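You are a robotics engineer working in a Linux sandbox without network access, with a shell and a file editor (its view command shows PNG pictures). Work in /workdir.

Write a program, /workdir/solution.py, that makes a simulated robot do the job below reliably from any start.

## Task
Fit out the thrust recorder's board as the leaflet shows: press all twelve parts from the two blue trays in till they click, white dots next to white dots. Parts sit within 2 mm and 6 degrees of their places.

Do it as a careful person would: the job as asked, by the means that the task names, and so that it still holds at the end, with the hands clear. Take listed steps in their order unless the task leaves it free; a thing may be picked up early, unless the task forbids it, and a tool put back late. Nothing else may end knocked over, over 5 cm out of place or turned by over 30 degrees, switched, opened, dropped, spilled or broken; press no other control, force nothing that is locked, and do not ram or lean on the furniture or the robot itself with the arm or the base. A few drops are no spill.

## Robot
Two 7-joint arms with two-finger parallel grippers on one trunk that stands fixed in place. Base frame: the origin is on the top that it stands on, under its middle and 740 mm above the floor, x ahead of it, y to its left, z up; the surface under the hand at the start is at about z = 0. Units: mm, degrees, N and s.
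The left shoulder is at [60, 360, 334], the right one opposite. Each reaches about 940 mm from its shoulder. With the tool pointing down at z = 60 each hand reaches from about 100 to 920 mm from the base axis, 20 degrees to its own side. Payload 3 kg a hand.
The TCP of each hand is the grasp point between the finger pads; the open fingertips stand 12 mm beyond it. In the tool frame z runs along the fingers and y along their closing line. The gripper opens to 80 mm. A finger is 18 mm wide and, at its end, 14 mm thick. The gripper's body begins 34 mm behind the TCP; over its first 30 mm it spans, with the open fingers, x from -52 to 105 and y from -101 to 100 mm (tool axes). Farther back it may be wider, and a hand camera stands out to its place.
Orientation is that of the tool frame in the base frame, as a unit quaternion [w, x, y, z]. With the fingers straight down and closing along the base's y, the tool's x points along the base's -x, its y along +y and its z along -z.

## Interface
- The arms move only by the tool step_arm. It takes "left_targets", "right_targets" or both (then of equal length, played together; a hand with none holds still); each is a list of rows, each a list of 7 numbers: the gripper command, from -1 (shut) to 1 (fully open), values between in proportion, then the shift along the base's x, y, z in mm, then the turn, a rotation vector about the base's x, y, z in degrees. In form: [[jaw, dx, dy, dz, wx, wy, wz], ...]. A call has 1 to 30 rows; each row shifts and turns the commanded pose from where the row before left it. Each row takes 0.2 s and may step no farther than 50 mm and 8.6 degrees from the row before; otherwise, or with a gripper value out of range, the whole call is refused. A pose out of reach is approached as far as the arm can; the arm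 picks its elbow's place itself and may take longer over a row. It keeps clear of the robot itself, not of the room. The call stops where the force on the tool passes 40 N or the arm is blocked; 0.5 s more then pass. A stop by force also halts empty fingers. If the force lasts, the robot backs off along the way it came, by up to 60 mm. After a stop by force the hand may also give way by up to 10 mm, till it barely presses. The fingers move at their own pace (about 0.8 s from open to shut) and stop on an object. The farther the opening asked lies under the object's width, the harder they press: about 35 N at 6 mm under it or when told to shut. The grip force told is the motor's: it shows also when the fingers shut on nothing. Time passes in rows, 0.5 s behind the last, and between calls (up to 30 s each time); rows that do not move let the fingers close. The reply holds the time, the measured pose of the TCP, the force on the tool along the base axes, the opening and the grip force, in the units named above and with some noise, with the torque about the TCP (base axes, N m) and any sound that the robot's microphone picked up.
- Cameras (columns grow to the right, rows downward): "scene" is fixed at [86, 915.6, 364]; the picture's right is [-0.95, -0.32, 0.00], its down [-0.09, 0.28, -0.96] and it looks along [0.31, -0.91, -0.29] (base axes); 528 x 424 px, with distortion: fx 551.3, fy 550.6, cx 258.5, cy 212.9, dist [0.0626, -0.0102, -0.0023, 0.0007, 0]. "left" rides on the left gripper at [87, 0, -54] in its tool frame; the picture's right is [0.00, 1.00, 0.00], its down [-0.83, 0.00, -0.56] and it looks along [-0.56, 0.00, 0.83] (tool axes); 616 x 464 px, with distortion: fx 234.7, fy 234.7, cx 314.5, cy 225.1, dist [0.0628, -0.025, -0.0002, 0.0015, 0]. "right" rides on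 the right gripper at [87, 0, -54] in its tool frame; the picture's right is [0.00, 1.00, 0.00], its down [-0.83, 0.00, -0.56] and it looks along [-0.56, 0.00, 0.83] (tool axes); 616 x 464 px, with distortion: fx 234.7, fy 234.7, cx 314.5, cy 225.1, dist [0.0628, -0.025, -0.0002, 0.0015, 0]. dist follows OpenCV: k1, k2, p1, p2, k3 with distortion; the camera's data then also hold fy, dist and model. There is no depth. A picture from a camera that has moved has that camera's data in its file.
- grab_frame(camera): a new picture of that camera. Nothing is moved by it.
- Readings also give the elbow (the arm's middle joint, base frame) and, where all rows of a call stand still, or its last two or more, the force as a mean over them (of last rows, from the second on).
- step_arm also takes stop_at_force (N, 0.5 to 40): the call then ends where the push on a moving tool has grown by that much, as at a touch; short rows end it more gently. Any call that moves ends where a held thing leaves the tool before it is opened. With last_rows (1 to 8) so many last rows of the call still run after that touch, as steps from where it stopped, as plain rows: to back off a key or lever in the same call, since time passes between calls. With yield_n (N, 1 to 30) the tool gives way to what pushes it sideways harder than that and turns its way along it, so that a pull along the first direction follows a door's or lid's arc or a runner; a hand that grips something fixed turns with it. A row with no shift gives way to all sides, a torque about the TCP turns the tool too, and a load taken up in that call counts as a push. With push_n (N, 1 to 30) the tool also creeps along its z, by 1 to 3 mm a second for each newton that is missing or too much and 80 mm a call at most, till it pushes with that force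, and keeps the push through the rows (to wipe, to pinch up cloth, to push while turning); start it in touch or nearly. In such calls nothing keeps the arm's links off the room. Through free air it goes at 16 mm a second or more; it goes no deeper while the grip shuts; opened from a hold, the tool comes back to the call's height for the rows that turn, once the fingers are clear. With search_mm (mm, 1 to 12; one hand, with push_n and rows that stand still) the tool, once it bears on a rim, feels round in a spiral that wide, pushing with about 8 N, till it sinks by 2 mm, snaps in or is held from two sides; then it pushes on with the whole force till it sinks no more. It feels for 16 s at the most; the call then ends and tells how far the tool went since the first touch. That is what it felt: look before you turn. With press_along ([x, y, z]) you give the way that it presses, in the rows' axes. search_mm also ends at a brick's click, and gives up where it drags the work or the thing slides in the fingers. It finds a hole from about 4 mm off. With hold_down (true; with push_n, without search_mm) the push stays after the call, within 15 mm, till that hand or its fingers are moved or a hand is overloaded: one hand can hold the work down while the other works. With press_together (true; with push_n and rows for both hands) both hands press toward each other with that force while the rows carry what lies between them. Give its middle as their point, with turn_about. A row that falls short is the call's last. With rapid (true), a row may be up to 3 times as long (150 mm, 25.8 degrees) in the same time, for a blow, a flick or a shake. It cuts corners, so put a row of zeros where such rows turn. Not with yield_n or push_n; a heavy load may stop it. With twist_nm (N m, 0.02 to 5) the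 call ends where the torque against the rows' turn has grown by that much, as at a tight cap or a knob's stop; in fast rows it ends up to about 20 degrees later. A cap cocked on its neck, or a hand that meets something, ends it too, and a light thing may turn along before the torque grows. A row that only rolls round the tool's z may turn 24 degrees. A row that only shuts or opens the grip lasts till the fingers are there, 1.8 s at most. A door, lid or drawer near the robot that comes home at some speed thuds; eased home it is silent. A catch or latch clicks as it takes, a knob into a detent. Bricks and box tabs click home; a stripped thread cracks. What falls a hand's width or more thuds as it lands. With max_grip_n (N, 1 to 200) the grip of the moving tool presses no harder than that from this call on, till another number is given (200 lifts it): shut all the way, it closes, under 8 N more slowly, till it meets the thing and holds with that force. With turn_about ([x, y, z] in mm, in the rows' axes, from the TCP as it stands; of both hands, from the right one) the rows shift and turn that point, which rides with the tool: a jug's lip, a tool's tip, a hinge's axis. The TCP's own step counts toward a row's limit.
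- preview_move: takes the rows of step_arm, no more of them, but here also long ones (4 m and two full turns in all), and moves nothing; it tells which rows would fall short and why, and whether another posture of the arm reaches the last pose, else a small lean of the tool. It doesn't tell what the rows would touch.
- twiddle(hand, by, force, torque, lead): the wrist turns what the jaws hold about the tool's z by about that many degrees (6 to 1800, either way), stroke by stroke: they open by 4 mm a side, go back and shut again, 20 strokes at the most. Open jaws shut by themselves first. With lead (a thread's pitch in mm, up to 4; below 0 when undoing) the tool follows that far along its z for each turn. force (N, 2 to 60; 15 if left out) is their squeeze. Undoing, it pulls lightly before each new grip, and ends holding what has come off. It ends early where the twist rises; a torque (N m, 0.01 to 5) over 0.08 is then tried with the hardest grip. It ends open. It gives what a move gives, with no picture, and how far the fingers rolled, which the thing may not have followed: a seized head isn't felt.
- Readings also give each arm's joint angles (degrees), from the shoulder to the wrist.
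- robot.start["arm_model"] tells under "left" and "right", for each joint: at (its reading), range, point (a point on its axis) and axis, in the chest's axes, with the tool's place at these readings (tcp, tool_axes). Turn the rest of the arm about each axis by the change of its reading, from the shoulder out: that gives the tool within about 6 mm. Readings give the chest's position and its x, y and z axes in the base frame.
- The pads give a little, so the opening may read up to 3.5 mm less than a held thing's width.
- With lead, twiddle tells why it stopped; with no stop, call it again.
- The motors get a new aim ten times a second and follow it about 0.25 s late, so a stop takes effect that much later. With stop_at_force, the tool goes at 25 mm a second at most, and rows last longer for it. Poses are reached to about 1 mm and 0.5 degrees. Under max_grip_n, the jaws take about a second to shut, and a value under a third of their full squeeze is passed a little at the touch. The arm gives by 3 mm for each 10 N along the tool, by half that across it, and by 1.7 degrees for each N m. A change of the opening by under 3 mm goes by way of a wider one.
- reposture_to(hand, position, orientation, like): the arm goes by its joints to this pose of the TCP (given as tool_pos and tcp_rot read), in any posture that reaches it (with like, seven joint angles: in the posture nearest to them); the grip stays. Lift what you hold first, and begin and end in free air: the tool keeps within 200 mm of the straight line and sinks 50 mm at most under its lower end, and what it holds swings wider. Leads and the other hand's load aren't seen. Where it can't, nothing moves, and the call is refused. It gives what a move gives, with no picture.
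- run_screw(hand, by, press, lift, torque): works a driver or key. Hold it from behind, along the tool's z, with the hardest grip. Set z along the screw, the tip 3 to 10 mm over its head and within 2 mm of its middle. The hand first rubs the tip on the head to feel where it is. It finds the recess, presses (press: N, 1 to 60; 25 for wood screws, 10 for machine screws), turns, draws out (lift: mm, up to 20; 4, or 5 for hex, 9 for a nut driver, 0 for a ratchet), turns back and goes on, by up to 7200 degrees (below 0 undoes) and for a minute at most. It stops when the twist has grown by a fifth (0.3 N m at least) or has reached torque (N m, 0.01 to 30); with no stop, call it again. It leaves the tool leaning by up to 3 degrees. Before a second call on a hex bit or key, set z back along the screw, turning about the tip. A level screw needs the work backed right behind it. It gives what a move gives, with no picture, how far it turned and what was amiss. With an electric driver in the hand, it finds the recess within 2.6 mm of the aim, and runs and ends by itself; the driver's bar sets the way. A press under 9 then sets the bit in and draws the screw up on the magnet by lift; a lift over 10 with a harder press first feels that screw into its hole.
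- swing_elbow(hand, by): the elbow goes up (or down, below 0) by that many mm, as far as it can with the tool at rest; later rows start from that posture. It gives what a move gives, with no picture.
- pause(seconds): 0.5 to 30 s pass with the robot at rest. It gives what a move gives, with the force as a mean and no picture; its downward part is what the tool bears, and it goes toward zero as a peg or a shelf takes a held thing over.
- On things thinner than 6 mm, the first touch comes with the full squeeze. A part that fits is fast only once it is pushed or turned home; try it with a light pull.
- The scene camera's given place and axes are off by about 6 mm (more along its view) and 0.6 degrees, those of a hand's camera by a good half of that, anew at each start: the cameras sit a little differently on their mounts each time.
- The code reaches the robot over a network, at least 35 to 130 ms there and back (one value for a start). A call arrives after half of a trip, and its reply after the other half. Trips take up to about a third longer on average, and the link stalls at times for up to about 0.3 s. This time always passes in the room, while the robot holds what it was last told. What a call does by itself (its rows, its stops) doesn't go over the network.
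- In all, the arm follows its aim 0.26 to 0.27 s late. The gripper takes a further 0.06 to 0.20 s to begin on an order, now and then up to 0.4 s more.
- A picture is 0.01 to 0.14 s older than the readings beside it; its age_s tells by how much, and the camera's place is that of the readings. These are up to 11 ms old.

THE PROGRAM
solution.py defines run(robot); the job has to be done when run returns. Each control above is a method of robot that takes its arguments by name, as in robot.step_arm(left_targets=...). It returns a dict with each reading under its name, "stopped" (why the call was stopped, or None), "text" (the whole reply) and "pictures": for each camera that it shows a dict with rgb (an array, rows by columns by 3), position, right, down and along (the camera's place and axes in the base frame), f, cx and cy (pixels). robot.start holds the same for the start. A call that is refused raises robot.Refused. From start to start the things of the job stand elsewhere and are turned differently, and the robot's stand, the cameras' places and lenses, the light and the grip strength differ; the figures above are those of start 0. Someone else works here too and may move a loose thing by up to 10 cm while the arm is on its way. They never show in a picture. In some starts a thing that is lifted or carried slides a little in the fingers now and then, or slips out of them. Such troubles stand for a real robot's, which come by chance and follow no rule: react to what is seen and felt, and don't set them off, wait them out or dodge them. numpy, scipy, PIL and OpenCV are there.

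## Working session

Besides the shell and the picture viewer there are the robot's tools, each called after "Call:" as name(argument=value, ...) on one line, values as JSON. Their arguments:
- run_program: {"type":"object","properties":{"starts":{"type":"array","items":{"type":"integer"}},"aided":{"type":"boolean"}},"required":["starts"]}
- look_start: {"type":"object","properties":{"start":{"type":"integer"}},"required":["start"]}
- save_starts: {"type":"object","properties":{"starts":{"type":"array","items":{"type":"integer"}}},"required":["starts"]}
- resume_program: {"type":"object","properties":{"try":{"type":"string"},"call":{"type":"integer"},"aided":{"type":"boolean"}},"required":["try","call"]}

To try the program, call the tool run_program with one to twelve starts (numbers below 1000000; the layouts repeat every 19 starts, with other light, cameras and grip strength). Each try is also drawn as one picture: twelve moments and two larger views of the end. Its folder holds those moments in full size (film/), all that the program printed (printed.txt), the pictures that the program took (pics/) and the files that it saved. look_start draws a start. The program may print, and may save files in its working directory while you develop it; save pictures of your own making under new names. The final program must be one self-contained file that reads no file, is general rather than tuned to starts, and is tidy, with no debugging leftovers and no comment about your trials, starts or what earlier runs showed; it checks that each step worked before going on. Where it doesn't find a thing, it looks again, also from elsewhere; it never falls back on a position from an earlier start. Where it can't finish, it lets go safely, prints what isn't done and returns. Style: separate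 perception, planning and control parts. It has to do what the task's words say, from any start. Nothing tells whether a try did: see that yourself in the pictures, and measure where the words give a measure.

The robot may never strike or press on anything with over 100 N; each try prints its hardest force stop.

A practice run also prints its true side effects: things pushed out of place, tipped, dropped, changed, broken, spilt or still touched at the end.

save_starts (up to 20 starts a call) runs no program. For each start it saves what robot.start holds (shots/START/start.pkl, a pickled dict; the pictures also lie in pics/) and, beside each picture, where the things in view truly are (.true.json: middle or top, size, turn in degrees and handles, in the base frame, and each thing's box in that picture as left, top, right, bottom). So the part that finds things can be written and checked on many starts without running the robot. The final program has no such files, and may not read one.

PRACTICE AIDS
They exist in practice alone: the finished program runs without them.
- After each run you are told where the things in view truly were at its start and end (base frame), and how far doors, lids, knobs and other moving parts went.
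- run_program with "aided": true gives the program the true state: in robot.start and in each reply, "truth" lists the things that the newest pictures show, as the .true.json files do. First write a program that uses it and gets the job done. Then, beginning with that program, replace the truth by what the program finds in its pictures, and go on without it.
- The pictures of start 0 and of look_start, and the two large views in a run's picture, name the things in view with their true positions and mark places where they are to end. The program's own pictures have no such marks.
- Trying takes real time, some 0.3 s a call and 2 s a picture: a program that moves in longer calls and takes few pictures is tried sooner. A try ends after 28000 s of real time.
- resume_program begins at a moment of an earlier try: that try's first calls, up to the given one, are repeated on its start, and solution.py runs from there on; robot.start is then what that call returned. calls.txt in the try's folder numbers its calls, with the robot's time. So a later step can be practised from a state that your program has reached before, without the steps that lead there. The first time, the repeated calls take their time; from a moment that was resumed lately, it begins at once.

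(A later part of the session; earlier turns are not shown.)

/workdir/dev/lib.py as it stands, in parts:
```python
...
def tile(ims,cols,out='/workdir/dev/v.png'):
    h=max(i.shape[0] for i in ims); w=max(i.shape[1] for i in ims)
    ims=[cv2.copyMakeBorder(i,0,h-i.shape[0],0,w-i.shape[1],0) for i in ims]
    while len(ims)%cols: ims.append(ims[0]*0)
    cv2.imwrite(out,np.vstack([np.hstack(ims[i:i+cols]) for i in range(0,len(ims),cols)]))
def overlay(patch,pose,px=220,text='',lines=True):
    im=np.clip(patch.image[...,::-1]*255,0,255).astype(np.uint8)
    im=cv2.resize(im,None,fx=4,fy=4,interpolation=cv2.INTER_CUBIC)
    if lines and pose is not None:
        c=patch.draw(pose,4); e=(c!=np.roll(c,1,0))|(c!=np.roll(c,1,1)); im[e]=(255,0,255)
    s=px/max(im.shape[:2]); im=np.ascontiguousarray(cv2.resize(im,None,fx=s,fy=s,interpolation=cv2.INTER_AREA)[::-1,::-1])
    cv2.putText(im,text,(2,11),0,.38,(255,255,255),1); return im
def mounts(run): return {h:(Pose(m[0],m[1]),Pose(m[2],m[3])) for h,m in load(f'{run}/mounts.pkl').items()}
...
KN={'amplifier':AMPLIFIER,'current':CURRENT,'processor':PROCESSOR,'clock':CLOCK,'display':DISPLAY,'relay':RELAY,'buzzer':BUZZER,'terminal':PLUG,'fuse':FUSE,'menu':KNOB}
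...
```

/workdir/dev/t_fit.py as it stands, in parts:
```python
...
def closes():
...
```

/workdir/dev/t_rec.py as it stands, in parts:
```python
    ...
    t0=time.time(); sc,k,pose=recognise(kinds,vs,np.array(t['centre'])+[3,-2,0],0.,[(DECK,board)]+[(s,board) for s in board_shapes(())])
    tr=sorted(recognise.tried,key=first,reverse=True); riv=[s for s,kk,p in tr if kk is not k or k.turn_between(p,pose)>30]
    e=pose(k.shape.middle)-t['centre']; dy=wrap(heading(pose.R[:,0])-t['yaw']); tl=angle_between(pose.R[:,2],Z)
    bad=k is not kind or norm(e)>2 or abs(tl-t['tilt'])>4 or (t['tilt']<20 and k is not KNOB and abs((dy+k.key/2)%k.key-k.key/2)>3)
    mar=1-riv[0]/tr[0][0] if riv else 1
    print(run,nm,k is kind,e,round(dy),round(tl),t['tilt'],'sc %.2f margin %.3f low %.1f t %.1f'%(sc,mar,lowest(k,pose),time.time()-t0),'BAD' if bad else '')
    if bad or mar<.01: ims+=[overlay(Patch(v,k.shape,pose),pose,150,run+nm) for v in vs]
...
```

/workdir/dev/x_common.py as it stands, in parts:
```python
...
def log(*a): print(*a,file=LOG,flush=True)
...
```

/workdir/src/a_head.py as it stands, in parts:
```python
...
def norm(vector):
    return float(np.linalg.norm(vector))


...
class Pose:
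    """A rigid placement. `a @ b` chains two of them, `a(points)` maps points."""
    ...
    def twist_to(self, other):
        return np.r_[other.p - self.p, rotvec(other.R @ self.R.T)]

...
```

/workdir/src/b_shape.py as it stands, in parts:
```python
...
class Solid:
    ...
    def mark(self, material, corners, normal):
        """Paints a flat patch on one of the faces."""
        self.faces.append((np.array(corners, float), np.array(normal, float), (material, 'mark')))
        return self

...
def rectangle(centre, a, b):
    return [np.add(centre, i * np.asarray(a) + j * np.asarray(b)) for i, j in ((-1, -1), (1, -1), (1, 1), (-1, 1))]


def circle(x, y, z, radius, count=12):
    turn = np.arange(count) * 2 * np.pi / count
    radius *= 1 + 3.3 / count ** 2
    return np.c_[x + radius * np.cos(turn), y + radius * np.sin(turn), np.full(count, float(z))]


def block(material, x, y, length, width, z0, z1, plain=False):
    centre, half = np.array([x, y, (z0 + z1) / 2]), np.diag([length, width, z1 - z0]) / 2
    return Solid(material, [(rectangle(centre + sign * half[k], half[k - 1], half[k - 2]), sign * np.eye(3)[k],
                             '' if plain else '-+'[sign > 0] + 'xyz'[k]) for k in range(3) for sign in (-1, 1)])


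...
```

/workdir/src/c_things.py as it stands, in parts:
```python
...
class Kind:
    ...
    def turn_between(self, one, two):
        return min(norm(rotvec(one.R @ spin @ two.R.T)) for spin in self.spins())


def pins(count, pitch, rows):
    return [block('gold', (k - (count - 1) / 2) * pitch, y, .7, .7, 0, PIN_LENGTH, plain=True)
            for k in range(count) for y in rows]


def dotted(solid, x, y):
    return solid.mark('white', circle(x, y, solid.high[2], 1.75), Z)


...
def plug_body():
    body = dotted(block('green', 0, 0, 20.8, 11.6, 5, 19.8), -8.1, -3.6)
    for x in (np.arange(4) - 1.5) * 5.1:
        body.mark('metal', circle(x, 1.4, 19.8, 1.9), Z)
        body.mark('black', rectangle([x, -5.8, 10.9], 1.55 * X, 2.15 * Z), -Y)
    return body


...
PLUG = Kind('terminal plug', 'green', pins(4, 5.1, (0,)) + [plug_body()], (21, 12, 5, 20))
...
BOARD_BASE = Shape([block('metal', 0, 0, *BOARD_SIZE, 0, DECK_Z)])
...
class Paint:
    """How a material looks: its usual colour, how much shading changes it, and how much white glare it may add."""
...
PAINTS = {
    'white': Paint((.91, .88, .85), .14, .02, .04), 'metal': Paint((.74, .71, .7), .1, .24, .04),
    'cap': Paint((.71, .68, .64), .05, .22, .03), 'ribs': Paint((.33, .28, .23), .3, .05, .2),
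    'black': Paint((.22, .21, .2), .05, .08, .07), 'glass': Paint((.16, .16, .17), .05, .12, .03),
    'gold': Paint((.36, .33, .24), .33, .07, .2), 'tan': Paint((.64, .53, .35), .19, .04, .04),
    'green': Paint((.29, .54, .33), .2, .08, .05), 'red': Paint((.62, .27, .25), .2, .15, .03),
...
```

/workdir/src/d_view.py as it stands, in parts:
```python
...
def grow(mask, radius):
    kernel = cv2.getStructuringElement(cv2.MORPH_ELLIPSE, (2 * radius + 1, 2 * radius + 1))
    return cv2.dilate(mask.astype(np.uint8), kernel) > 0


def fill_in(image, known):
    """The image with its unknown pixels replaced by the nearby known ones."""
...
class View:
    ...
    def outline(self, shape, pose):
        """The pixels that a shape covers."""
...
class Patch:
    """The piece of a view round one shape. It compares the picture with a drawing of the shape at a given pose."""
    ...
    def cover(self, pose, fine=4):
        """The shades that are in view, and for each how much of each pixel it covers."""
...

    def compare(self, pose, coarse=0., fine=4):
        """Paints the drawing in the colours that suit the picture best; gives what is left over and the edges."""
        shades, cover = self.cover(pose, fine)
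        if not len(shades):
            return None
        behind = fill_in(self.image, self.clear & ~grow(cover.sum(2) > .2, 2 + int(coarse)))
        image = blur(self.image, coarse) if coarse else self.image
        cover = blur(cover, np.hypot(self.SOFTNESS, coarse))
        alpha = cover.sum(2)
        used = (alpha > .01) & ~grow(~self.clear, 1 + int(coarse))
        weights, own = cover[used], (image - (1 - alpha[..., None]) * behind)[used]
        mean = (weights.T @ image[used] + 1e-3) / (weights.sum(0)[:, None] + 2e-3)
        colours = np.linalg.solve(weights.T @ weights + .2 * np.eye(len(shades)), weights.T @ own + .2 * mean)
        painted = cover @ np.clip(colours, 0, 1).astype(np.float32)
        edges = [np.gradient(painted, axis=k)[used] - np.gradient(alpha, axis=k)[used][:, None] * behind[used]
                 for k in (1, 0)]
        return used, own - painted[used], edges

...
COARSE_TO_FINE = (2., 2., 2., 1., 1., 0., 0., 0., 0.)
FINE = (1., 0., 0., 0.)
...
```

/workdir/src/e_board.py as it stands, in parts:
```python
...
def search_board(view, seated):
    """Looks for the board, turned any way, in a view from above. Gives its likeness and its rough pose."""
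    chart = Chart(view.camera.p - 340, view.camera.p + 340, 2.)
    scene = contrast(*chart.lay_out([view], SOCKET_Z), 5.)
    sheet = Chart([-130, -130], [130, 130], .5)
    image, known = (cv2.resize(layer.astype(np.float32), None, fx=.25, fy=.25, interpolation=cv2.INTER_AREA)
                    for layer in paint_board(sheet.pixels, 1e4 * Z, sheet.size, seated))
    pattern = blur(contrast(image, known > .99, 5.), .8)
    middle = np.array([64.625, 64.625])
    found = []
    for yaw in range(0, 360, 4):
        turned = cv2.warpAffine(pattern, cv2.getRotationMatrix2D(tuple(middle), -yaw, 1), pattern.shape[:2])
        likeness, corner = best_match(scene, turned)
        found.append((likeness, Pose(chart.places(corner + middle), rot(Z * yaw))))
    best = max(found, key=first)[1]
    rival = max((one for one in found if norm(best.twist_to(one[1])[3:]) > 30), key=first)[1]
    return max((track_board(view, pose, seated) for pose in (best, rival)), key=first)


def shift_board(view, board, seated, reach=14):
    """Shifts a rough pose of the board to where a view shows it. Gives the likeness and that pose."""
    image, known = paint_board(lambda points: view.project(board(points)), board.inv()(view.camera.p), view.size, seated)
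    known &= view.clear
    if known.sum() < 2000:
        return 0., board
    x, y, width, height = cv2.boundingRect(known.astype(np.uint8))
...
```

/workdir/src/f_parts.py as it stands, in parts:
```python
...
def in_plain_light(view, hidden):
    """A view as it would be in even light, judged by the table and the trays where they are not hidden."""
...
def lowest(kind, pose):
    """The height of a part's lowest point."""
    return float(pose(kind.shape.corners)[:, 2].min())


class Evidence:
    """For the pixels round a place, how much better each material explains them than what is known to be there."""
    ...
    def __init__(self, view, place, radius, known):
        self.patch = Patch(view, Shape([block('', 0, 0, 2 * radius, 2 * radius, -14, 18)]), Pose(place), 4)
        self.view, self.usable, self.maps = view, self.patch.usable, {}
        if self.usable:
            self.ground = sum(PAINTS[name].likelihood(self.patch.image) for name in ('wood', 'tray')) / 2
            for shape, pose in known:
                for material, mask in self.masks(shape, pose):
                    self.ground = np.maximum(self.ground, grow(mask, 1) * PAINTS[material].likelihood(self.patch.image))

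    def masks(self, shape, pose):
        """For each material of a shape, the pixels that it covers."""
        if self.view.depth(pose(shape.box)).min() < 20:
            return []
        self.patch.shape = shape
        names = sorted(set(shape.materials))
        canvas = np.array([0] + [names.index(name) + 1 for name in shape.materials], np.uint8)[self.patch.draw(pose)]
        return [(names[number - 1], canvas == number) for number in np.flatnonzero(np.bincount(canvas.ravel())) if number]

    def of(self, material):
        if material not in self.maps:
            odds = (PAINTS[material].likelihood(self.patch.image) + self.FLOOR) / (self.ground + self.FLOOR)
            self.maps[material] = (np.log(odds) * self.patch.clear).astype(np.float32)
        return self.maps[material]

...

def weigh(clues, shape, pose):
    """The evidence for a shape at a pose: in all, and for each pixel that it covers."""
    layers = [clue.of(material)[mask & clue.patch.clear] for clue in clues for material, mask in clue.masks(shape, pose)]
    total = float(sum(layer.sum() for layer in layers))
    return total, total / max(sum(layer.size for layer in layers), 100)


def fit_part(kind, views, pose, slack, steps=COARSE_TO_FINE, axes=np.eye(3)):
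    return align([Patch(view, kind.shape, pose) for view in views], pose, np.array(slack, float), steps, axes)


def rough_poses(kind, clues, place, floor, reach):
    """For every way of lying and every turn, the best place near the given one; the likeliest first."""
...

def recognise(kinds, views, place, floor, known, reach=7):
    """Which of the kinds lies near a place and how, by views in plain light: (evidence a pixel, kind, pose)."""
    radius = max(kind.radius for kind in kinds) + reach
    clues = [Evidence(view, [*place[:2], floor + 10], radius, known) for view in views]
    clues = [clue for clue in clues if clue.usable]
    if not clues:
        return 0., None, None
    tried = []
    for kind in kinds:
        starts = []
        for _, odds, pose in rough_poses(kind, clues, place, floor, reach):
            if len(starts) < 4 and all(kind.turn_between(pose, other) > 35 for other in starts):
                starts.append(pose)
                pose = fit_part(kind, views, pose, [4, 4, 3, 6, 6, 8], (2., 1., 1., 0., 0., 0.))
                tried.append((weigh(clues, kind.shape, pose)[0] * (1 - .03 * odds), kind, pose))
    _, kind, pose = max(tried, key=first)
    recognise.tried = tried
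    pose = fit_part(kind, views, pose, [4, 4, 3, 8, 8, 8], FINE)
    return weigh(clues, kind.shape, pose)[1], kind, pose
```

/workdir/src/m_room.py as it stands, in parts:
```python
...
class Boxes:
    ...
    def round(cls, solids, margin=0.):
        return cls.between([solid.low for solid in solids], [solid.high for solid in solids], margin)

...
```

View /workdir/dev/v.png

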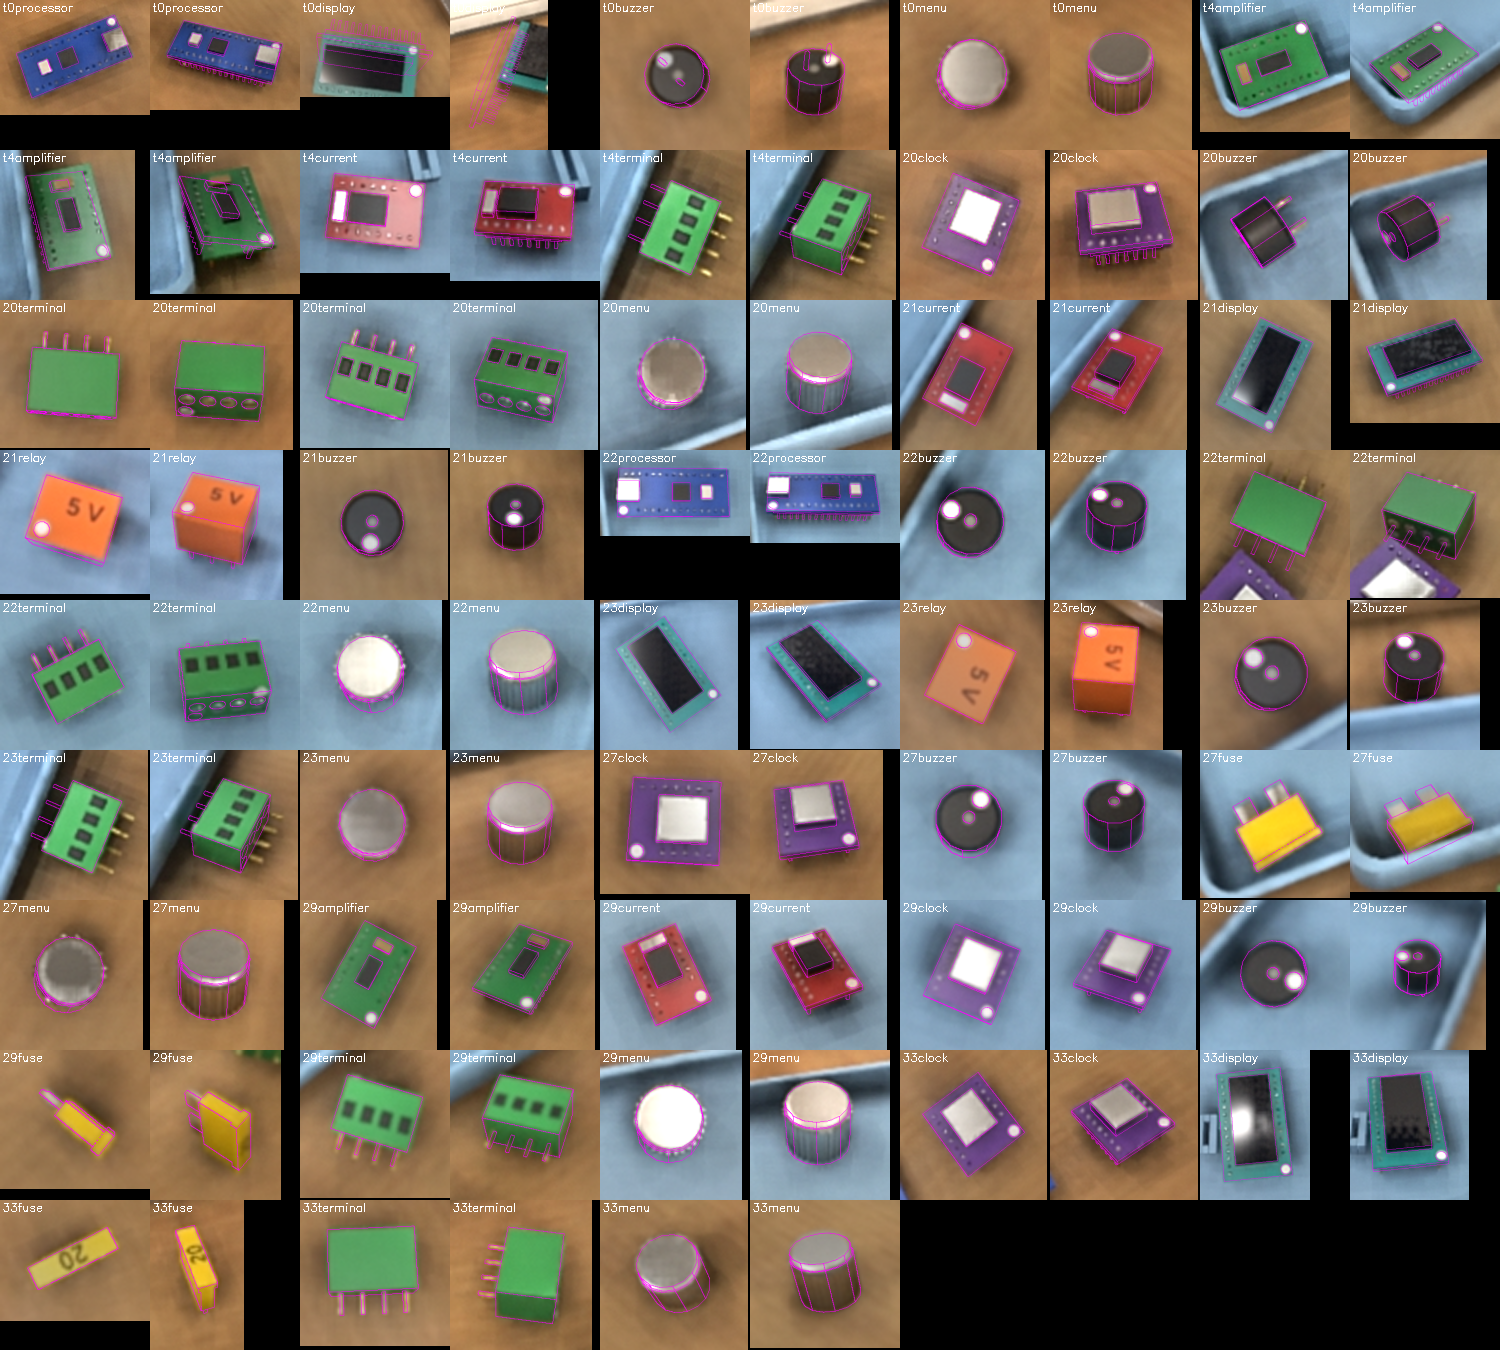

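```bash
cd /workdir && export OMP_NUM_THREADS=1 OPENBLAS_NUM_THREADS=1 && python3 - <<'E'
s=open('src/d_view.py').read()
s=s.replace('''    def compare(self, pose, coarse=0., fine=4):
        """Paints the drawing in the colours that suit the picture best; gives what is left over and the edges."""
''','''    def compare(self, pose, coarse=0., fine=4, region=None):
        """Paints the drawing in the colours that suit the picture best; gives what is left over and the edges.

        The pixels compared are those of the region, or else those that the drawing covers.
        """
''')
s=s.replace('''        behind = fill_in(self.image, self.clear & ~grow(cover.sum(2) > .2, 2 + int(coarse)))
''','''        behind = fill_in(self.image, self.clear & ~grow(cover.sum(2) > .2 if region is None else region, 2 + int(coarse)))
''')
s=s.replace("used = (alpha > .01) & ~grow","used = (alpha > .01 if region is None else region) & ~grow")
open('src/d_view.py','w').write(s)
s=open('src/f_parts.py').read()
i=s.index('def recognise')
s=s[:i]+'''def misfits(clues, options):
    """How much of the pictures each of the options (kind, pose) leaves unexplained."""
    total = np.zeros(len(options))
    for clue in clues:
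        region = grow(np.any([mask for kind, pose in options for _, mask in clue.masks(kind.shape, pose)], axis=0), 1)
        for k, (kind, pose) in enumerate(options):
            clue.patch.shape = kind.shape
            compared = clue.patch.compare(pose, region=region)
            total[k] += np.inf if compared is None else np.log1p((compared[1] ** 2).sum(1) / .08 ** 2).sum()
    return total


def recognise(kinds, views, place, floor, known, reach=7):
    """Which of the kinds lies near a place and how, by views in plain light: (evidence a pixel, kind, pose)."""
    radius = max(kind.radius for kind in kinds) + reach
    clues = [Evidence(view, [*place[:2], floor + 10], radius, known) for view in views]
    clues = [clue for clue in clues if clue.usable]
    if not clues:
        return 0., None, None
    level = []
    for kind in kinds:
        starts = []
        for _, odds, pose in rough_poses(kind, clues, place, floor, reach):
            if len(starts) < 5 and all(kind.turn_between(pose, other) > 35 for other in starts):
                starts.append(pose)
                pose = fit_part(kind, views, pose, [4, 4, 3, .1, .1, 8], (2., 1., 1., 0., 0.))
                level.append((weigh(clues, kind.shape, pose)[0], odds, kind, pose))
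    level.sort(key=first, reverse=True)
    if level[0][0] <= 0:
        return 0., None, None
    rivals = [(odds, kind, pose) for evidence, odds, kind, pose in level if evidence > .85 * level[0][0]]
    for odds, kind, pose in rivals[:3]:
        tilted = fit_part(kind, views, pose, [4, 4, 4, 15, 15, 8], COARSE_TO_FINE)
        if norm(pose.twist_to(tilted)[3:5]) > 6:
            rivals.append((odds + 5, kind, tilted))
    costs = misfits(clues, [rival[1:] for rival in rivals]) * [1 + .02 * rival[0] for rival in rivals]
    _, kind, pose = rivals[costs.argmin()]
    recognise.tried = [(c, *r) for c, r in zip(costs, rivals)]
    return weigh(clues, kind.shape, pose)[1], kind, pose
'''
open('src/f_parts.py','w').write(s)
s=open('dev/t_rec.py').read()
s=s.replace("tr=sorted(recognise.tried,key=first,reverse=True); riv=[s for s,kk,p in tr if kk is not k or k.turn_between(p,pose)>30]","tr=sorted(recognise.tried,key=first); riv=[s for s,o,kk,p in tr if kk is not k or k.turn_between(p,pose)>30]")
s=s.replace("mar=1-riv[0]/tr[0][0] if riv else 1","mar=riv[0]/tr[0][0]-1 if riv else 9").replace("norm(e)>2","norm(e)>3").replace("mar<.01","mar<.08")
s=s.replace("    print(run,nm","    M.setdefault(nm,[]).append((round(mar,2),round(sc,1),round(lowest(k,pose),1)))\n    if bad or mar<.08: print(run,nm").replace("ims=[]","ims=[]; M={}")+"for n,L in M.items(): print(n,*[sorted(float(l[i]) for l in L) for i in (0,1)])\n"
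open('dev/t_rec.py','w').write(s)
E
cd dev; python3 t_rec.py | sed 's/  */ /g; s/\[ /[/g'
```

```text
t0 display True [-3.93 -6.57 7.85] 178 70 0 sc 0.76 margin 9.000 low 1.7 t 2.0 BAD
t0 relay True [0.36 -0.12 0.36] 1 0 0 sc 3.65 margin 0.054 low 0.2 t 1.6 
t4 amplifier True [-0.14 0.08 -0. ] -176 0 0 sc 3.45 margin 0.026 low -0.4 t 2.9 BAD
t4 relay True [0.84 -0.31 0.68] 0 0 0 sc 4.78 margin 0.066 low 0.5 t 1.6 
20 relay True [-0.3 1.59 0.73] 1 0 0 sc 4.07 margin 0.033 low 0.5 t 2.1 
20 buzzer True [0.52 0.83 -1.57] 0 90 90 sc 5.84 margin 0.026 low 2.5 t 2.5 
21 terminal True [-4.26 2.94 0.33] -179 90 90 sc 4.98 margin 0.035 low 0.5 t 3.4 BAD
22 buzzer True [-1.07 0.56 -1.73] -4 0 0 sc 5.30 margin 1.058 low 2.8 t 2.8 BAD
22 menu True [-2.75 -0.33 -0.04] 153 12 0 sc 2.84 margin 9.000 low 3.0 t 1.7 BAD
23 terminal True [0.04 4.83 0.37] 0 90 90 sc 4.65 margin 0.051 low 0.6 t 3.7 BAD
23 terminal True [-0.18 1.09 -0.74] 1 90 90 sc 4.62 margin 0.003 low -0.5 t 2.7 
27 menu True [-0.16 0.7 0.66] -170 9 0 sc 3.63 margin 9.000 low 0.2 t 1.9 BAD
29 buzzer True [1.41 -0.54 -0.84] -4 0 0 sc 4.39 margin 1.914 low 3.7 t 1.6 BAD
29 terminal True [1.15 -1.34 -0.91] 180 90 90 sc 4.52 margin 0.010 low -0.7 t 2.6 
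29 menu True [-0.08 -0.68 0.36] 177 9 0 sc 2.19 margin 9.000 low 3.8 t 1.6 BAD
33 terminal True [-1.27 -2.71 -1.13] -180 90 90 sc 4.62 margin 0.111 low -0.9 t 2.6 BAD
33 terminal True [1.02 1.28 -1.07] 1 90 90 sc 4.87 margin 0.012 low -0.9 t 4.2 
33 menu True [-1.13 -0.25 -0.59] 139 8 0 sc 3.83 margin 9.000 low -1.1 t 1.5 BAD
processor [9.0, 9.0, 9.0, 9.0, 9.0, 9.0, 9.0] [4.1, 5.1, 5.1, 5.1, 5.1, 5.3, 5.4]
amplifier [0.03, 0.13, 0.15, 0.16, 0.22, 0.23, 0.29, 0.29, 0.35, 0.38, 0.42, 0.44, 0.45, 0.56, 0.56, 0.61, 0.78] [3.4, 3.9, 4.4, 4.5, 4.8, 4.9, 4.9, 5.1, 5.1, 5.2, 5.3, 5.3, 5.3, 5.3, 5.4, 5.4, 5.5]
current [9.0, 9.0, 9.0, 9.0, 9.0, 9.0, 9.0, 9.0, 9.0] [3.7, 4.2, 4.3, 4.3, 4.7, 4.8, 4.8, 4.9, 5.0]
display [0.13, 0.17, 0.25, 0.35, 0.55, 0.78, 9.0] [0.8, 5.0, 5.1, 5.2, 5.5, 5.6, 5.7]
relay [0.03, 0.05, 0.07, 0.09, 0.1, 0.1, 0.12, 0.13, 0.14] [3.6, 4.1, 4.1, 4.4, 4.5, 4.7, 4.8, 5.2, 5.4]
buzzer [0.03, 0.48, 0.55, 0.59, 0.7, 1.06, 1.3, 1.91] [3.7, 4.4, 5.0, 5.0, 5.1, 5.2, 5.3, 5.8]
fuse [9.0, 9.0, 9.0, 9.0, 9.0, 9.0, 9.0, 9.0, 9.0] [3.2, 3.3, 3.6, 3.7, 3.7, 3.8, 4.0, 4.2, 4.3]
terminal [0.0, 0.01, 0.01, 0.04, 0.05, 0.1, 0.11, 0.12, 0.12, 0.14, 0.22, 0.41, 0.45, 0.89, 0.91, 1.12, 1.14] [3.8, 4.0, 4.0, 4.2, 4.3, 4.5, 4.5, 4.6, 4.6, 4.7, 4.7, 4.9, 4.9, 5.0, 5.1, 5.1, 5.1]
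menu [9.0, 9.0, 9.0, 9.0, 9.0, 9.0, 9.0, 9.0] [2.2, 2.8, 3.3, 3.6, 3.7, 3.8, 3.9, 4.8]
clock [9.0, 9.0, 9.0, 9.0, 9.0, 9.0, 9.0, 9.0] [3.3, 5.1, 5.1, 5.2, 5.2, 5.3, 5.3, 5.3]
```

```bash
cd /workdir && export OMP_NUM_THREADS=1 OPENBLAS_NUM_THREADS=1 && python3 - <<'E'
s=open('src/d_view.py').read()
s=s.replace('''    def compare(self, pose, coarse=0., fine=4, region=None):
        """Paints the drawing in the colours that suit the picture best; gives what is left over and the edges.

        The pixels compared are those of the region, or else those that the drawing covers.
        """
''','''    def compare(self, pose, coarse=0., fine=4):
        """Paints the drawing in the colours that suit the picture best; gives what is left over and the edges."""
''')
s=s.replace('''grow(cover.sum(2) > .2 if region is None else region, 2 + int(coarse)))''','''grow(cover.sum(2) > .2, 2 + int(coarse)))''')
s=s.replace("used = (alpha > .01 if region is None else region) & ~grow","used = (alpha > .01) & ~grow")
open('src/d_view.py','w').write(s)
s=open('src/c_things.py').read()
s=s.replace("'white': Paint((.91, .88, .85), .14, .02, .04)","'white': Paint((.8, .78, .76), .3, .02, .06)")
s=s.replace("body.mark('metal', circle(x, 1.4, 19.8, 1.9), Z)","body.mark('screw', circle(x, 1.4, 19.8, 1.9), Z)")
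s=s.replace("'gold': Paint(","'screw': Paint((.4, .38, .33), .4, .05, .12),\n    'gold': Paint(")
s=s.replace("return [block('gold', (k -","return [block('pin', (k -")
s=s.replace("'screw': Paint(","'pin': Paint((.5, .42, .28), .35, .07, .15), 'screw': Paint(")
open('src/c_things.py','w').write(s)
s=open('src/f_parts.py').read()
s=s.replace('''        return [(names[number - 1], canvas == number) for number in np.flatnonzero(np.bincount(canvas.ravel())) if number]
''','''        seen = np.flatnonzero(np.bincount(canvas.ravel()))
        return {names[number - 1]: canvas == number for number in seen if number}
''').replace("            return []\n        self.patch.shape","            return {}\n        self.patch.shape").replace("in self.masks(shape, pose):","in self.masks(shape, pose).items():").replace("in clue.masks(shape, pose)]","in clue.masks(shape, pose).items()]")
s=s.replace("(np.log(odds) * self.patch.clear).astype","(np.log(odds) * self.patch.clear * (material != 'pin')).astype")
s=s.replace('''def weigh(clues''','''    def comb(self, shape, pose):
        """The evidence for a plug's pins, which mirror all colours: how they stand out from the gaps between them."""
        pins, *gaps = (self.masks(shape, pose @ Pose(shift * X)).get('pin') for shift in (0, 2.55, -2.55))
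        if pins is None or any(gap is None for gap in gaps):
            return 0.
        step = self.patch.image[pins].mean(0) - np.mean([self.patch.image[gap].mean(0) for gap in gaps], axis=0)
        return float(pins.sum() * min(norm(step) / .02, 8))


def weigh(clues''').replace("        return total\n\n\n    def comb","        return total\n\n    def comb")
i=s.index('def weigh'); j=s.index('def fit_part')
s=s[:i]+'''def weigh(clues, kind, pose):
    """The evidence for a part at a pose: in all, and for each pixel that it covers."""
    layers = [clue.of(material)[mask & clue.patch.clear] for clue in clues
              for material, mask in clue.masks(kind.shape, pose).items()]
    total = float(sum(layer.sum() for layer in layers))
    pins = sum(clue.comb(kind.shape, pose) for clue in clues) if kind is PLUG else 0
    return total + pins, total / max(sum(layer.size for layer in layers), 100)


'''+s[j:]
i=s.index('def misfits'); j=s.index('def recognise')
s=s[:i]+s[j:]
i=s.index("    level = []")
s=s[:i]+'''    found = []
    for kind in kinds:
        starts = []
        for _, odds, pose in rough_poses(kind, clues, place, floor, reach):
            if len(starts) < 5 and all(kind.turn_between(pose, other) > 35 for other in starts):
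                starts.append(pose)
                pose = fit_part(kind, views, pose, [4, 4, 3, .1, .1, 8], (2., 1., 1., 0., 0., 0.))
                found.append((weigh(clues, kind, pose)[0] * (1 - .03 * odds), odds, kind, pose))
    for _, odds, kind, pose in sorted(found, key=first, reverse=True)[:3]:
        tilted = fit_part(kind, views, pose, [4, 4, 4, 15, 15, 8])
        if norm(pose.twist_to(tilted)[3:5]) > 6 + 8 * kind.is_round:
            found.append((weigh(clues, kind, tilted)[0] * (.98 - .03 * odds), odds, kind, tilted))
    _, _, kind, pose = max(found, key=first)
    recognise.tried = found
    return weigh(clues, kind, pose)[1], kind, pose
'''
open('src/f_parts.py','w').write(s)
s=open('dev/t_rec.py').read()
s=s.replace("key=first); riv","key=first,reverse=True); riv").replace("mar=riv[0]/tr[0][0]-1","mar=1-riv[0]/tr[0][0]").replace("mar<.08","mar<.03")
open('dev/t_rec.py','w').write(s)
E
cd dev; python3 t_rec.py | sed 's/  */ /g; s/\[ /[/g'
```

```text
t0 display True [-3.76 -2.14 7.73] -24 70 0 sc 0.95 margin 0.143 low 1.6 t 2.9 BAD
t4 buzzer True [0.92 -0.79 -0.96] -4 0 0 sc 5.31 margin 0.134 low -0.4 t 1.5 BAD
20 buzzer True [0.43 0.78 -1.14] -71 90 90 sc 5.80 margin 0.006 low 3.0 t 1.4 
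21 relay True [0.4 0.27 0.13] -1 0 0 sc 4.62 margin 0.020 low 3.9 t 1.3 
21 terminal True [-0.2 0.21 0.17] 1 90 90 sc 5.00 margin 0.023 low 0.4 t 3.0 
22 relay True [0.34 -0.5 0.51] 0 0 0 sc 5.39 margin 0.028 low 0.3 t 1.9 
22 terminal True [-1.37 -0.1 -1.29] -180 96 90 sc 5.05 margin 0.006 low 1.6 t 2.9 BAD
23 terminal True [-0.2 1.08 -0.76] 1 90 90 sc 4.60 margin 0.023 low -0.6 t 2.8 
27 relay True [0.29 -0.03 -0.35] 0 0 0 sc 4.40 margin 0.009 low 3.4 t 1.5 
29 relay True [-0. 0.39 0.07] 0 0 0 sc 4.48 margin 0.008 low 3.9 t 1.3 
29 buzzer True [1.4 -0.55 -0.85] -5 0 0 sc 4.43 margin 0.170 low 3.7 t 1.2 BAD
29 terminal True [0.96 -0.05 0.14] -180 90 90 sc 4.60 margin 0.026 low 4.3 t 2.5 
33 relay True [1.5 1.2 0. ] 1 0 0 sc 5.25 margin 0.026 low -0.2 t 1.2 
processor [0.22, 0.3, 0.3, 0.3, 0.31, 0.31, 0.33] [4.1, 5.0, 5.0, 5.1, 5.1, 5.2, 5.4]
amplifier [0.05, 0.09, 0.11, 0.11, 0.11, 0.11, 0.12, 0.12, 0.12, 0.12, 0.12, 0.12, 0.12, 0.12, 0.13, 0.14, 0.14] [3.7, 3.9, 4.4, 4.6, 4.8, 4.8, 4.9, 5.1, 5.1, 5.1, 5.3, 5.3, 5.3, 5.3, 5.3, 5.4, 5.4]
current [0.27, 0.27, 0.31, 0.31, 0.32, 0.34, 0.35, 0.35, 0.35] [3.6, 4.2, 4.3, 4.3, 4.7, 4.8, 4.8, 4.9, 5.0]
display [0.09, 0.09, 0.09, 0.1, 0.11, 0.14, 0.14] [0.9, 5.0, 5.2, 5.2, 5.5, 5.6, 5.7]
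relay [0.01, 0.01, 0.02, 0.03, 0.03, 0.03, 0.03, 0.04, 0.04] [3.6, 4.1, 4.1, 4.4, 4.5, 4.6, 4.8, 5.2, 5.4]
buzzer [0.01, 0.04, 0.1, 0.12, 0.12, 0.13, 0.13, 0.17] [3.7, 4.4, 5.0, 5.1, 5.2, 5.3, 5.4, 5.8]
fuse [0.24, 0.24, 0.24, 0.32, 0.33, 0.35, 0.37, 0.4, 0.43] [3.2, 3.3, 3.6, 3.7, 3.8, 3.8, 4.1, 4.1, 4.3]
terminal [0.01, 0.02, 0.02, 0.03, 0.03, 0.04, 0.04, 0.05, 0.06, 0.06, 0.08, 0.08, 0.09, 0.09, 0.09, 0.11, 0.13] [4.1, 4.2, 4.4, 4.4, 4.5, 4.5, 4.6, 4.6, 4.6, 4.7, 4.8, 4.9, 5.0, 5.0, 5.0, 5.1, 5.1]
menu [0.46, 0.59, 0.59, 0.6, 0.61, 0.73, 0.74, 0.95] [2.7, 3.3, 3.6, 3.6, 3.9, 3.9, 4.0, 4.8]
clock [0.19, 0.2, 0.24, 0.24, 0.25, 0.25, 0.29, 0.3] [3.3, 5.1, 5.1, 5.2, 5.2, 5.2, 5.3, 5.4]
```

```bash
cd /workdir && export OMP_NUM_THREADS=1 OPENBLAS_NUM_THREADS=1 && python3 - <<'E'
s=open('src/c_things.py').read()
s=s.replace("return solid.mark('white', circle(x, y, solid.high[2], 1.75), Z)","return solid.mark('dot', circle(x, y, solid.high[2], 1.75), Z)")
s=s.replace("'white': Paint((.8, .78, .76), .3, .02, .06), ","'white': Paint((.9, .88, .85), .2, .02, .05), 'dot': Paint((.9, .88, .85), .25, .02, .05),\n    ")
open('src/c_things.py','w').write(s)
s=open('src/f_parts.py').read()
s=s.replace('''    def comb(self''','''    def dot(self, kind, pose):
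        """The evidence for a part's white dot, in light or shade: how much whiter it is than the face round it."""
        masks = self.masks(kind.shape, pose)
        if 'dot' not in masks or kind.colour not in masks:
            return 0.
        dot, whiteness = masks['dot'] & self.patch.clear, self.patch.image.min(2) + .03
        ring = masks[kind.colour] & grow(dot, 3) & ~grow(dot, 1)
        if not ring.any():
            return 0.
        return float(np.clip(np.log(whiteness[dot] / np.median(whiteness[ring])) / .04 - 3, -5, 10).sum())

    def comb(self''')
s=s.replace('''    pins = sum(clue.comb(kind.shape, pose) for clue in clues) if kind is PLUG else 0
    return total + pins,''','''    details = sum(clue.dot(kind, pose) + (kind is PLUG and clue.comb(kind.shape, pose)) for clue in clues)
    return total + details,''')
s=s.replace('''    recognise.tried = found
''','''    recognise.tried = found
    pose = fit_part(kind, views, pose, [4, 4, 3, .1, .1, 30], FINE)
''').replace("> 6 + 8 * kind.is_round","> 7 + 8 * kind.is_round")
open('src/f_parts.py','w').write(s)
E
cd dev; python3 t_rec.py | sed 's/  */ /g; s/\[ /[/g'
```

```text
t0 display True [-4.2 -1.97 8.1 ] -17 70 0 sc 1.06 margin 0.136 low 1.9 t 2.4 BAD
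20 buzzer True [0.48 0.85 -1.69] 1 90 90 sc 5.70 margin 0.023 low 2.4 t 1.6 
21 terminal True [-0.15 0.18 0.25] 1 90 90 sc 5.00 margin 0.026 low 0.4 t 3.0 
22 terminal True [-3.01 5.28 -0.74] 0 90 90 sc 4.97 margin 0.001 low 3.5 t 2.6 BAD
23 terminal True [-0.2 1.1 -0.74] 1 90 90 sc 4.60 margin 0.028 low -0.5 t 3.2 
29 buzzer True [1.4 -0.54 -0.8 ] -4 0 0 sc 4.39 margin 0.296 low 3.8 t 1.3 BAD
29 terminal True [0.94 -0.04 0.26] -180 90 90 sc 4.59 margin 0.024 low 4.5 t 2.9 
processor [0.24, 0.32, 0.32, 0.32, 0.33, 0.33, 0.36] [4.1, 5.0, 5.0, 5.1, 5.1, 5.2, 5.4]
amplifier [0.1, 0.15, 0.15, 0.15, 0.16, 0.16, 0.16, 0.16, 0.16, 0.16, 0.16, 0.16, 0.16, 0.16, 0.17, 0.18, 0.19] [3.3, 3.9, 4.4, 4.6, 4.8, 4.8, 4.9, 5.1, 5.1, 5.1, 5.3, 5.3, 5.3, 5.3, 5.3, 5.4, 5.4]
current [0.31, 0.31, 0.35, 0.36, 0.36, 0.38, 0.38, 0.39, 0.41] [3.6, 4.2, 4.3, 4.3, 4.7, 4.8, 4.8, 4.9, 5.0]
display [0.11, 0.11, 0.12, 0.12, 0.13, 0.14, 0.16] [1.1, 5.0, 5.1, 5.2, 5.5, 5.6, 5.7]
relay [0.07, 0.08, 0.08, 0.08, 0.09, 0.09, 0.1, 0.11, 0.11] [3.6, 4.1, 4.1, 4.4, 4.5, 4.6, 4.8, 5.2, 5.4]
buzzer [0.02, 0.17, 0.22, 0.23, 0.24, 0.24, 0.26, 0.3] [3.7, 4.4, 5.0, 5.0, 5.2, 5.2, 5.4, 5.7]
fuse [0.24, 0.24, 0.24, 0.32, 0.33, 0.35, 0.37, 0.4, 0.43] [3.2, 3.3, 3.6, 3.7, 3.7, 3.8, 4.0, 4.1, 4.3]
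terminal [0.0, 0.02, 0.03, 0.03, 0.04, 0.05, 0.05, 0.06, 0.06, 0.06, 0.09, 0.09, 0.09, 0.09, 0.1, 0.12, 0.13] [4.2, 4.2, 4.4, 4.5, 4.5, 4.5, 4.6, 4.6, 4.6, 4.7, 4.8, 4.9, 5.0, 5.0, 5.0, 5.1, 5.1]
menu [0.46, 0.59, 0.59, 0.6, 0.66, 0.73, 0.74, 0.97] [2.7, 3.3, 3.7, 3.7, 3.9, 3.9, 4.0, 4.8]
clock [0.22, 0.24, 0.27, 0.28, 0.29, 0.29, 0.33, 0.36] [3.3, 5.1, 5.2, 5.2, 5.2, 5.2, 5.3, 5.3]
```

```bash
cd /workdir/dev && export OMP_NUM_THREADS=1 OPENBLAS_NUM_THREADS=1 && cat > t_one.py <<'E'
from lib import *
from t_fit import closes
ims=[]
for run,nm,fs,vs,t in closes():
    if (run,nm)!=tuple(sys.argv[1:3]): continue
    board=mounts(os.path.dirname(fs[0]))[vs[0].hand][1]
    vs=[in_plain_light(v,v.outline(BOARD_BASE,board)) for v in vs]
    place=np.array(t['centre'])+[3,-2,0]
    sc,k,pose=recognise((KN[nm],),vs,place,0.,[])
    clues=[Evidence(v,[*place[:2],10],k.radius+7,[]) for v in vs]
    for s,o,kk,p in sorted(recognise.tried,key=first,reverse=True)[:4]:
        print(round(s),o,p(kk.shape.middle)-t['centre'],p.R[2],[round(c.dot(kk,p)) for c in clues],[round(c.comb(kk.shape,p)) for c in clues])
        ims+=[overlay(Patch(v,k.shape,p),p,190,str(round(s))) for v in vs]
tile(ims,8)
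E
python3 t_one.py 22 terminal
```

```text
15744 0.0 [-0.29  0.06 -0.24] [0. 1. 0.] [0, 224] [91, 64]
14852 0.0 [ 0.41 -4.91  0.13] [-0.  1. -0.] [0, 0] [91, 97]
12562 0.0 [ 0.06 -0.36 -3.4 ] [0. 1. 0.] [0, 32] [141, 73]
12288 1.0 [ 0.43 -3.97  1.88] [-0.  0. -1.] [0, 0] [96, 80]
13279 0.0 [-3.    5.29 -0.71] [0. 1. 0.] [0, 0] [87, 271]
13264 0.0 [-1.54  0.38 -0.76] [-0.  1. -0.] [0, -53] [592, 4]
13188 0.0 [-1.65  0.56 -0.27] [-0. -1. -0.] [0, 264] [560, 0]
11499 1.0 [-1.9   1.33 -1.54] [-0. -0. -1.] [0, 0] [256, 608]
```

View /workdir/dev/v.png

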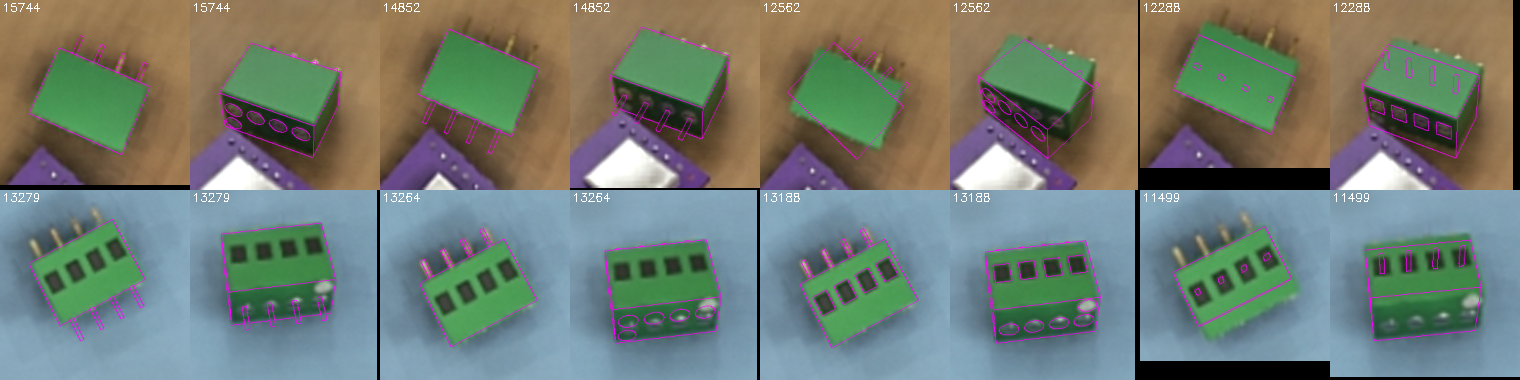

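```bash
cd /workdir && export OMP_NUM_THREADS=1 OPENBLAS_NUM_THREADS=1 && python3 - <<'E'
s=open('src/c_things.py').read()
s=s.replace("body.mark('screw', circle(x, 1.4, 19.8, 1.9), Z)","body.mark('green', circle(x, 1.4, 19.8, 1.9), Z)")
s=s.replace("body.mark('black', rectangle([x, -5.8","body.mark('hole', rectangle([x, -5.8")
s=s.replace("'screw': Paint((.4, .38, .33), .4, .05, .12),","'hole': Paint((.18, .27, .18), .4, .04, .12),")
s=s.replace("self.faces.append((np.array(corners, float), np.array(normal, float), (material, 'mark')))","self.faces.append((np.array(corners, float), np.array(normal, float), (material, 'mark')))")
open('src/c_things.py','w').write(s)
s=open('src/f_parts.py').read()
i=s.index('    def dot(self'); j=s.index('    def comb(self')
s=s[:i]+'''    def marks(self, kind, pose):
        """The evidence for white dots and dark holes, in light or shade: how they differ from the face round them."""
        masks, total = self.masks(kind.shape, pose), 0.
        for material, measure in (('dot', self.patch.image.min(2) + .03), ('hole', 1 / (self.patch.image.max(2) + .03))):
            if material in masks and kind.colour in masks:
                mark = masks[material] & self.patch.clear
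                ring = masks[kind.colour] & grow(mark, 3) & ~grow(mark, 1)
                if ring.any():
                    total += float(np.clip(np.log(measure[mark] / np.median(measure[ring])) / .04 - 3, -5, 10).sum())
        return total

'''+s[j:]
s=s.replace("clue.dot(kind, pose)","clue.marks(kind, pose)").replace("len(starts) < 5","len(starts) < 6")
open('src/f_parts.py','w').write(s)
E
cd dev; python3 t_rec.py terminal amplifier| sed 's/  */ /g; s/\[ /[/g'
```

```text
22 terminal True [-0.28 0.06 -0.22] 0 90 90 sc 4.79 margin 0.015 low -0.0 t 3.2 
amplifier [0.1, 0.15, 0.15, 0.15, 0.16, 0.16, 0.16, 0.16, 0.16, 0.16, 0.16, 0.16, 0.16, 0.16, 0.17, 0.18, 0.19] [3.3, 3.9, 4.4, 4.6, 4.8, 4.8, 4.9, 5.1, 5.1, 5.1, 5.3, 5.3, 5.3, 5.3, 5.3, 5.4, 5.4]
terminal [0.01, 0.04, 0.05, 0.05, 0.05, 0.05, 0.06, 0.1, 0.1, 0.1, 0.18, 0.2, 0.21, 0.22, 0.23, 0.26, 0.26] [4.2, 4.2, 4.4, 4.4, 4.5, 4.6, 4.7, 4.7, 4.8, 4.8, 4.9, 4.9, 5.0, 5.0, 5.1, 5.1, 5.4]
```

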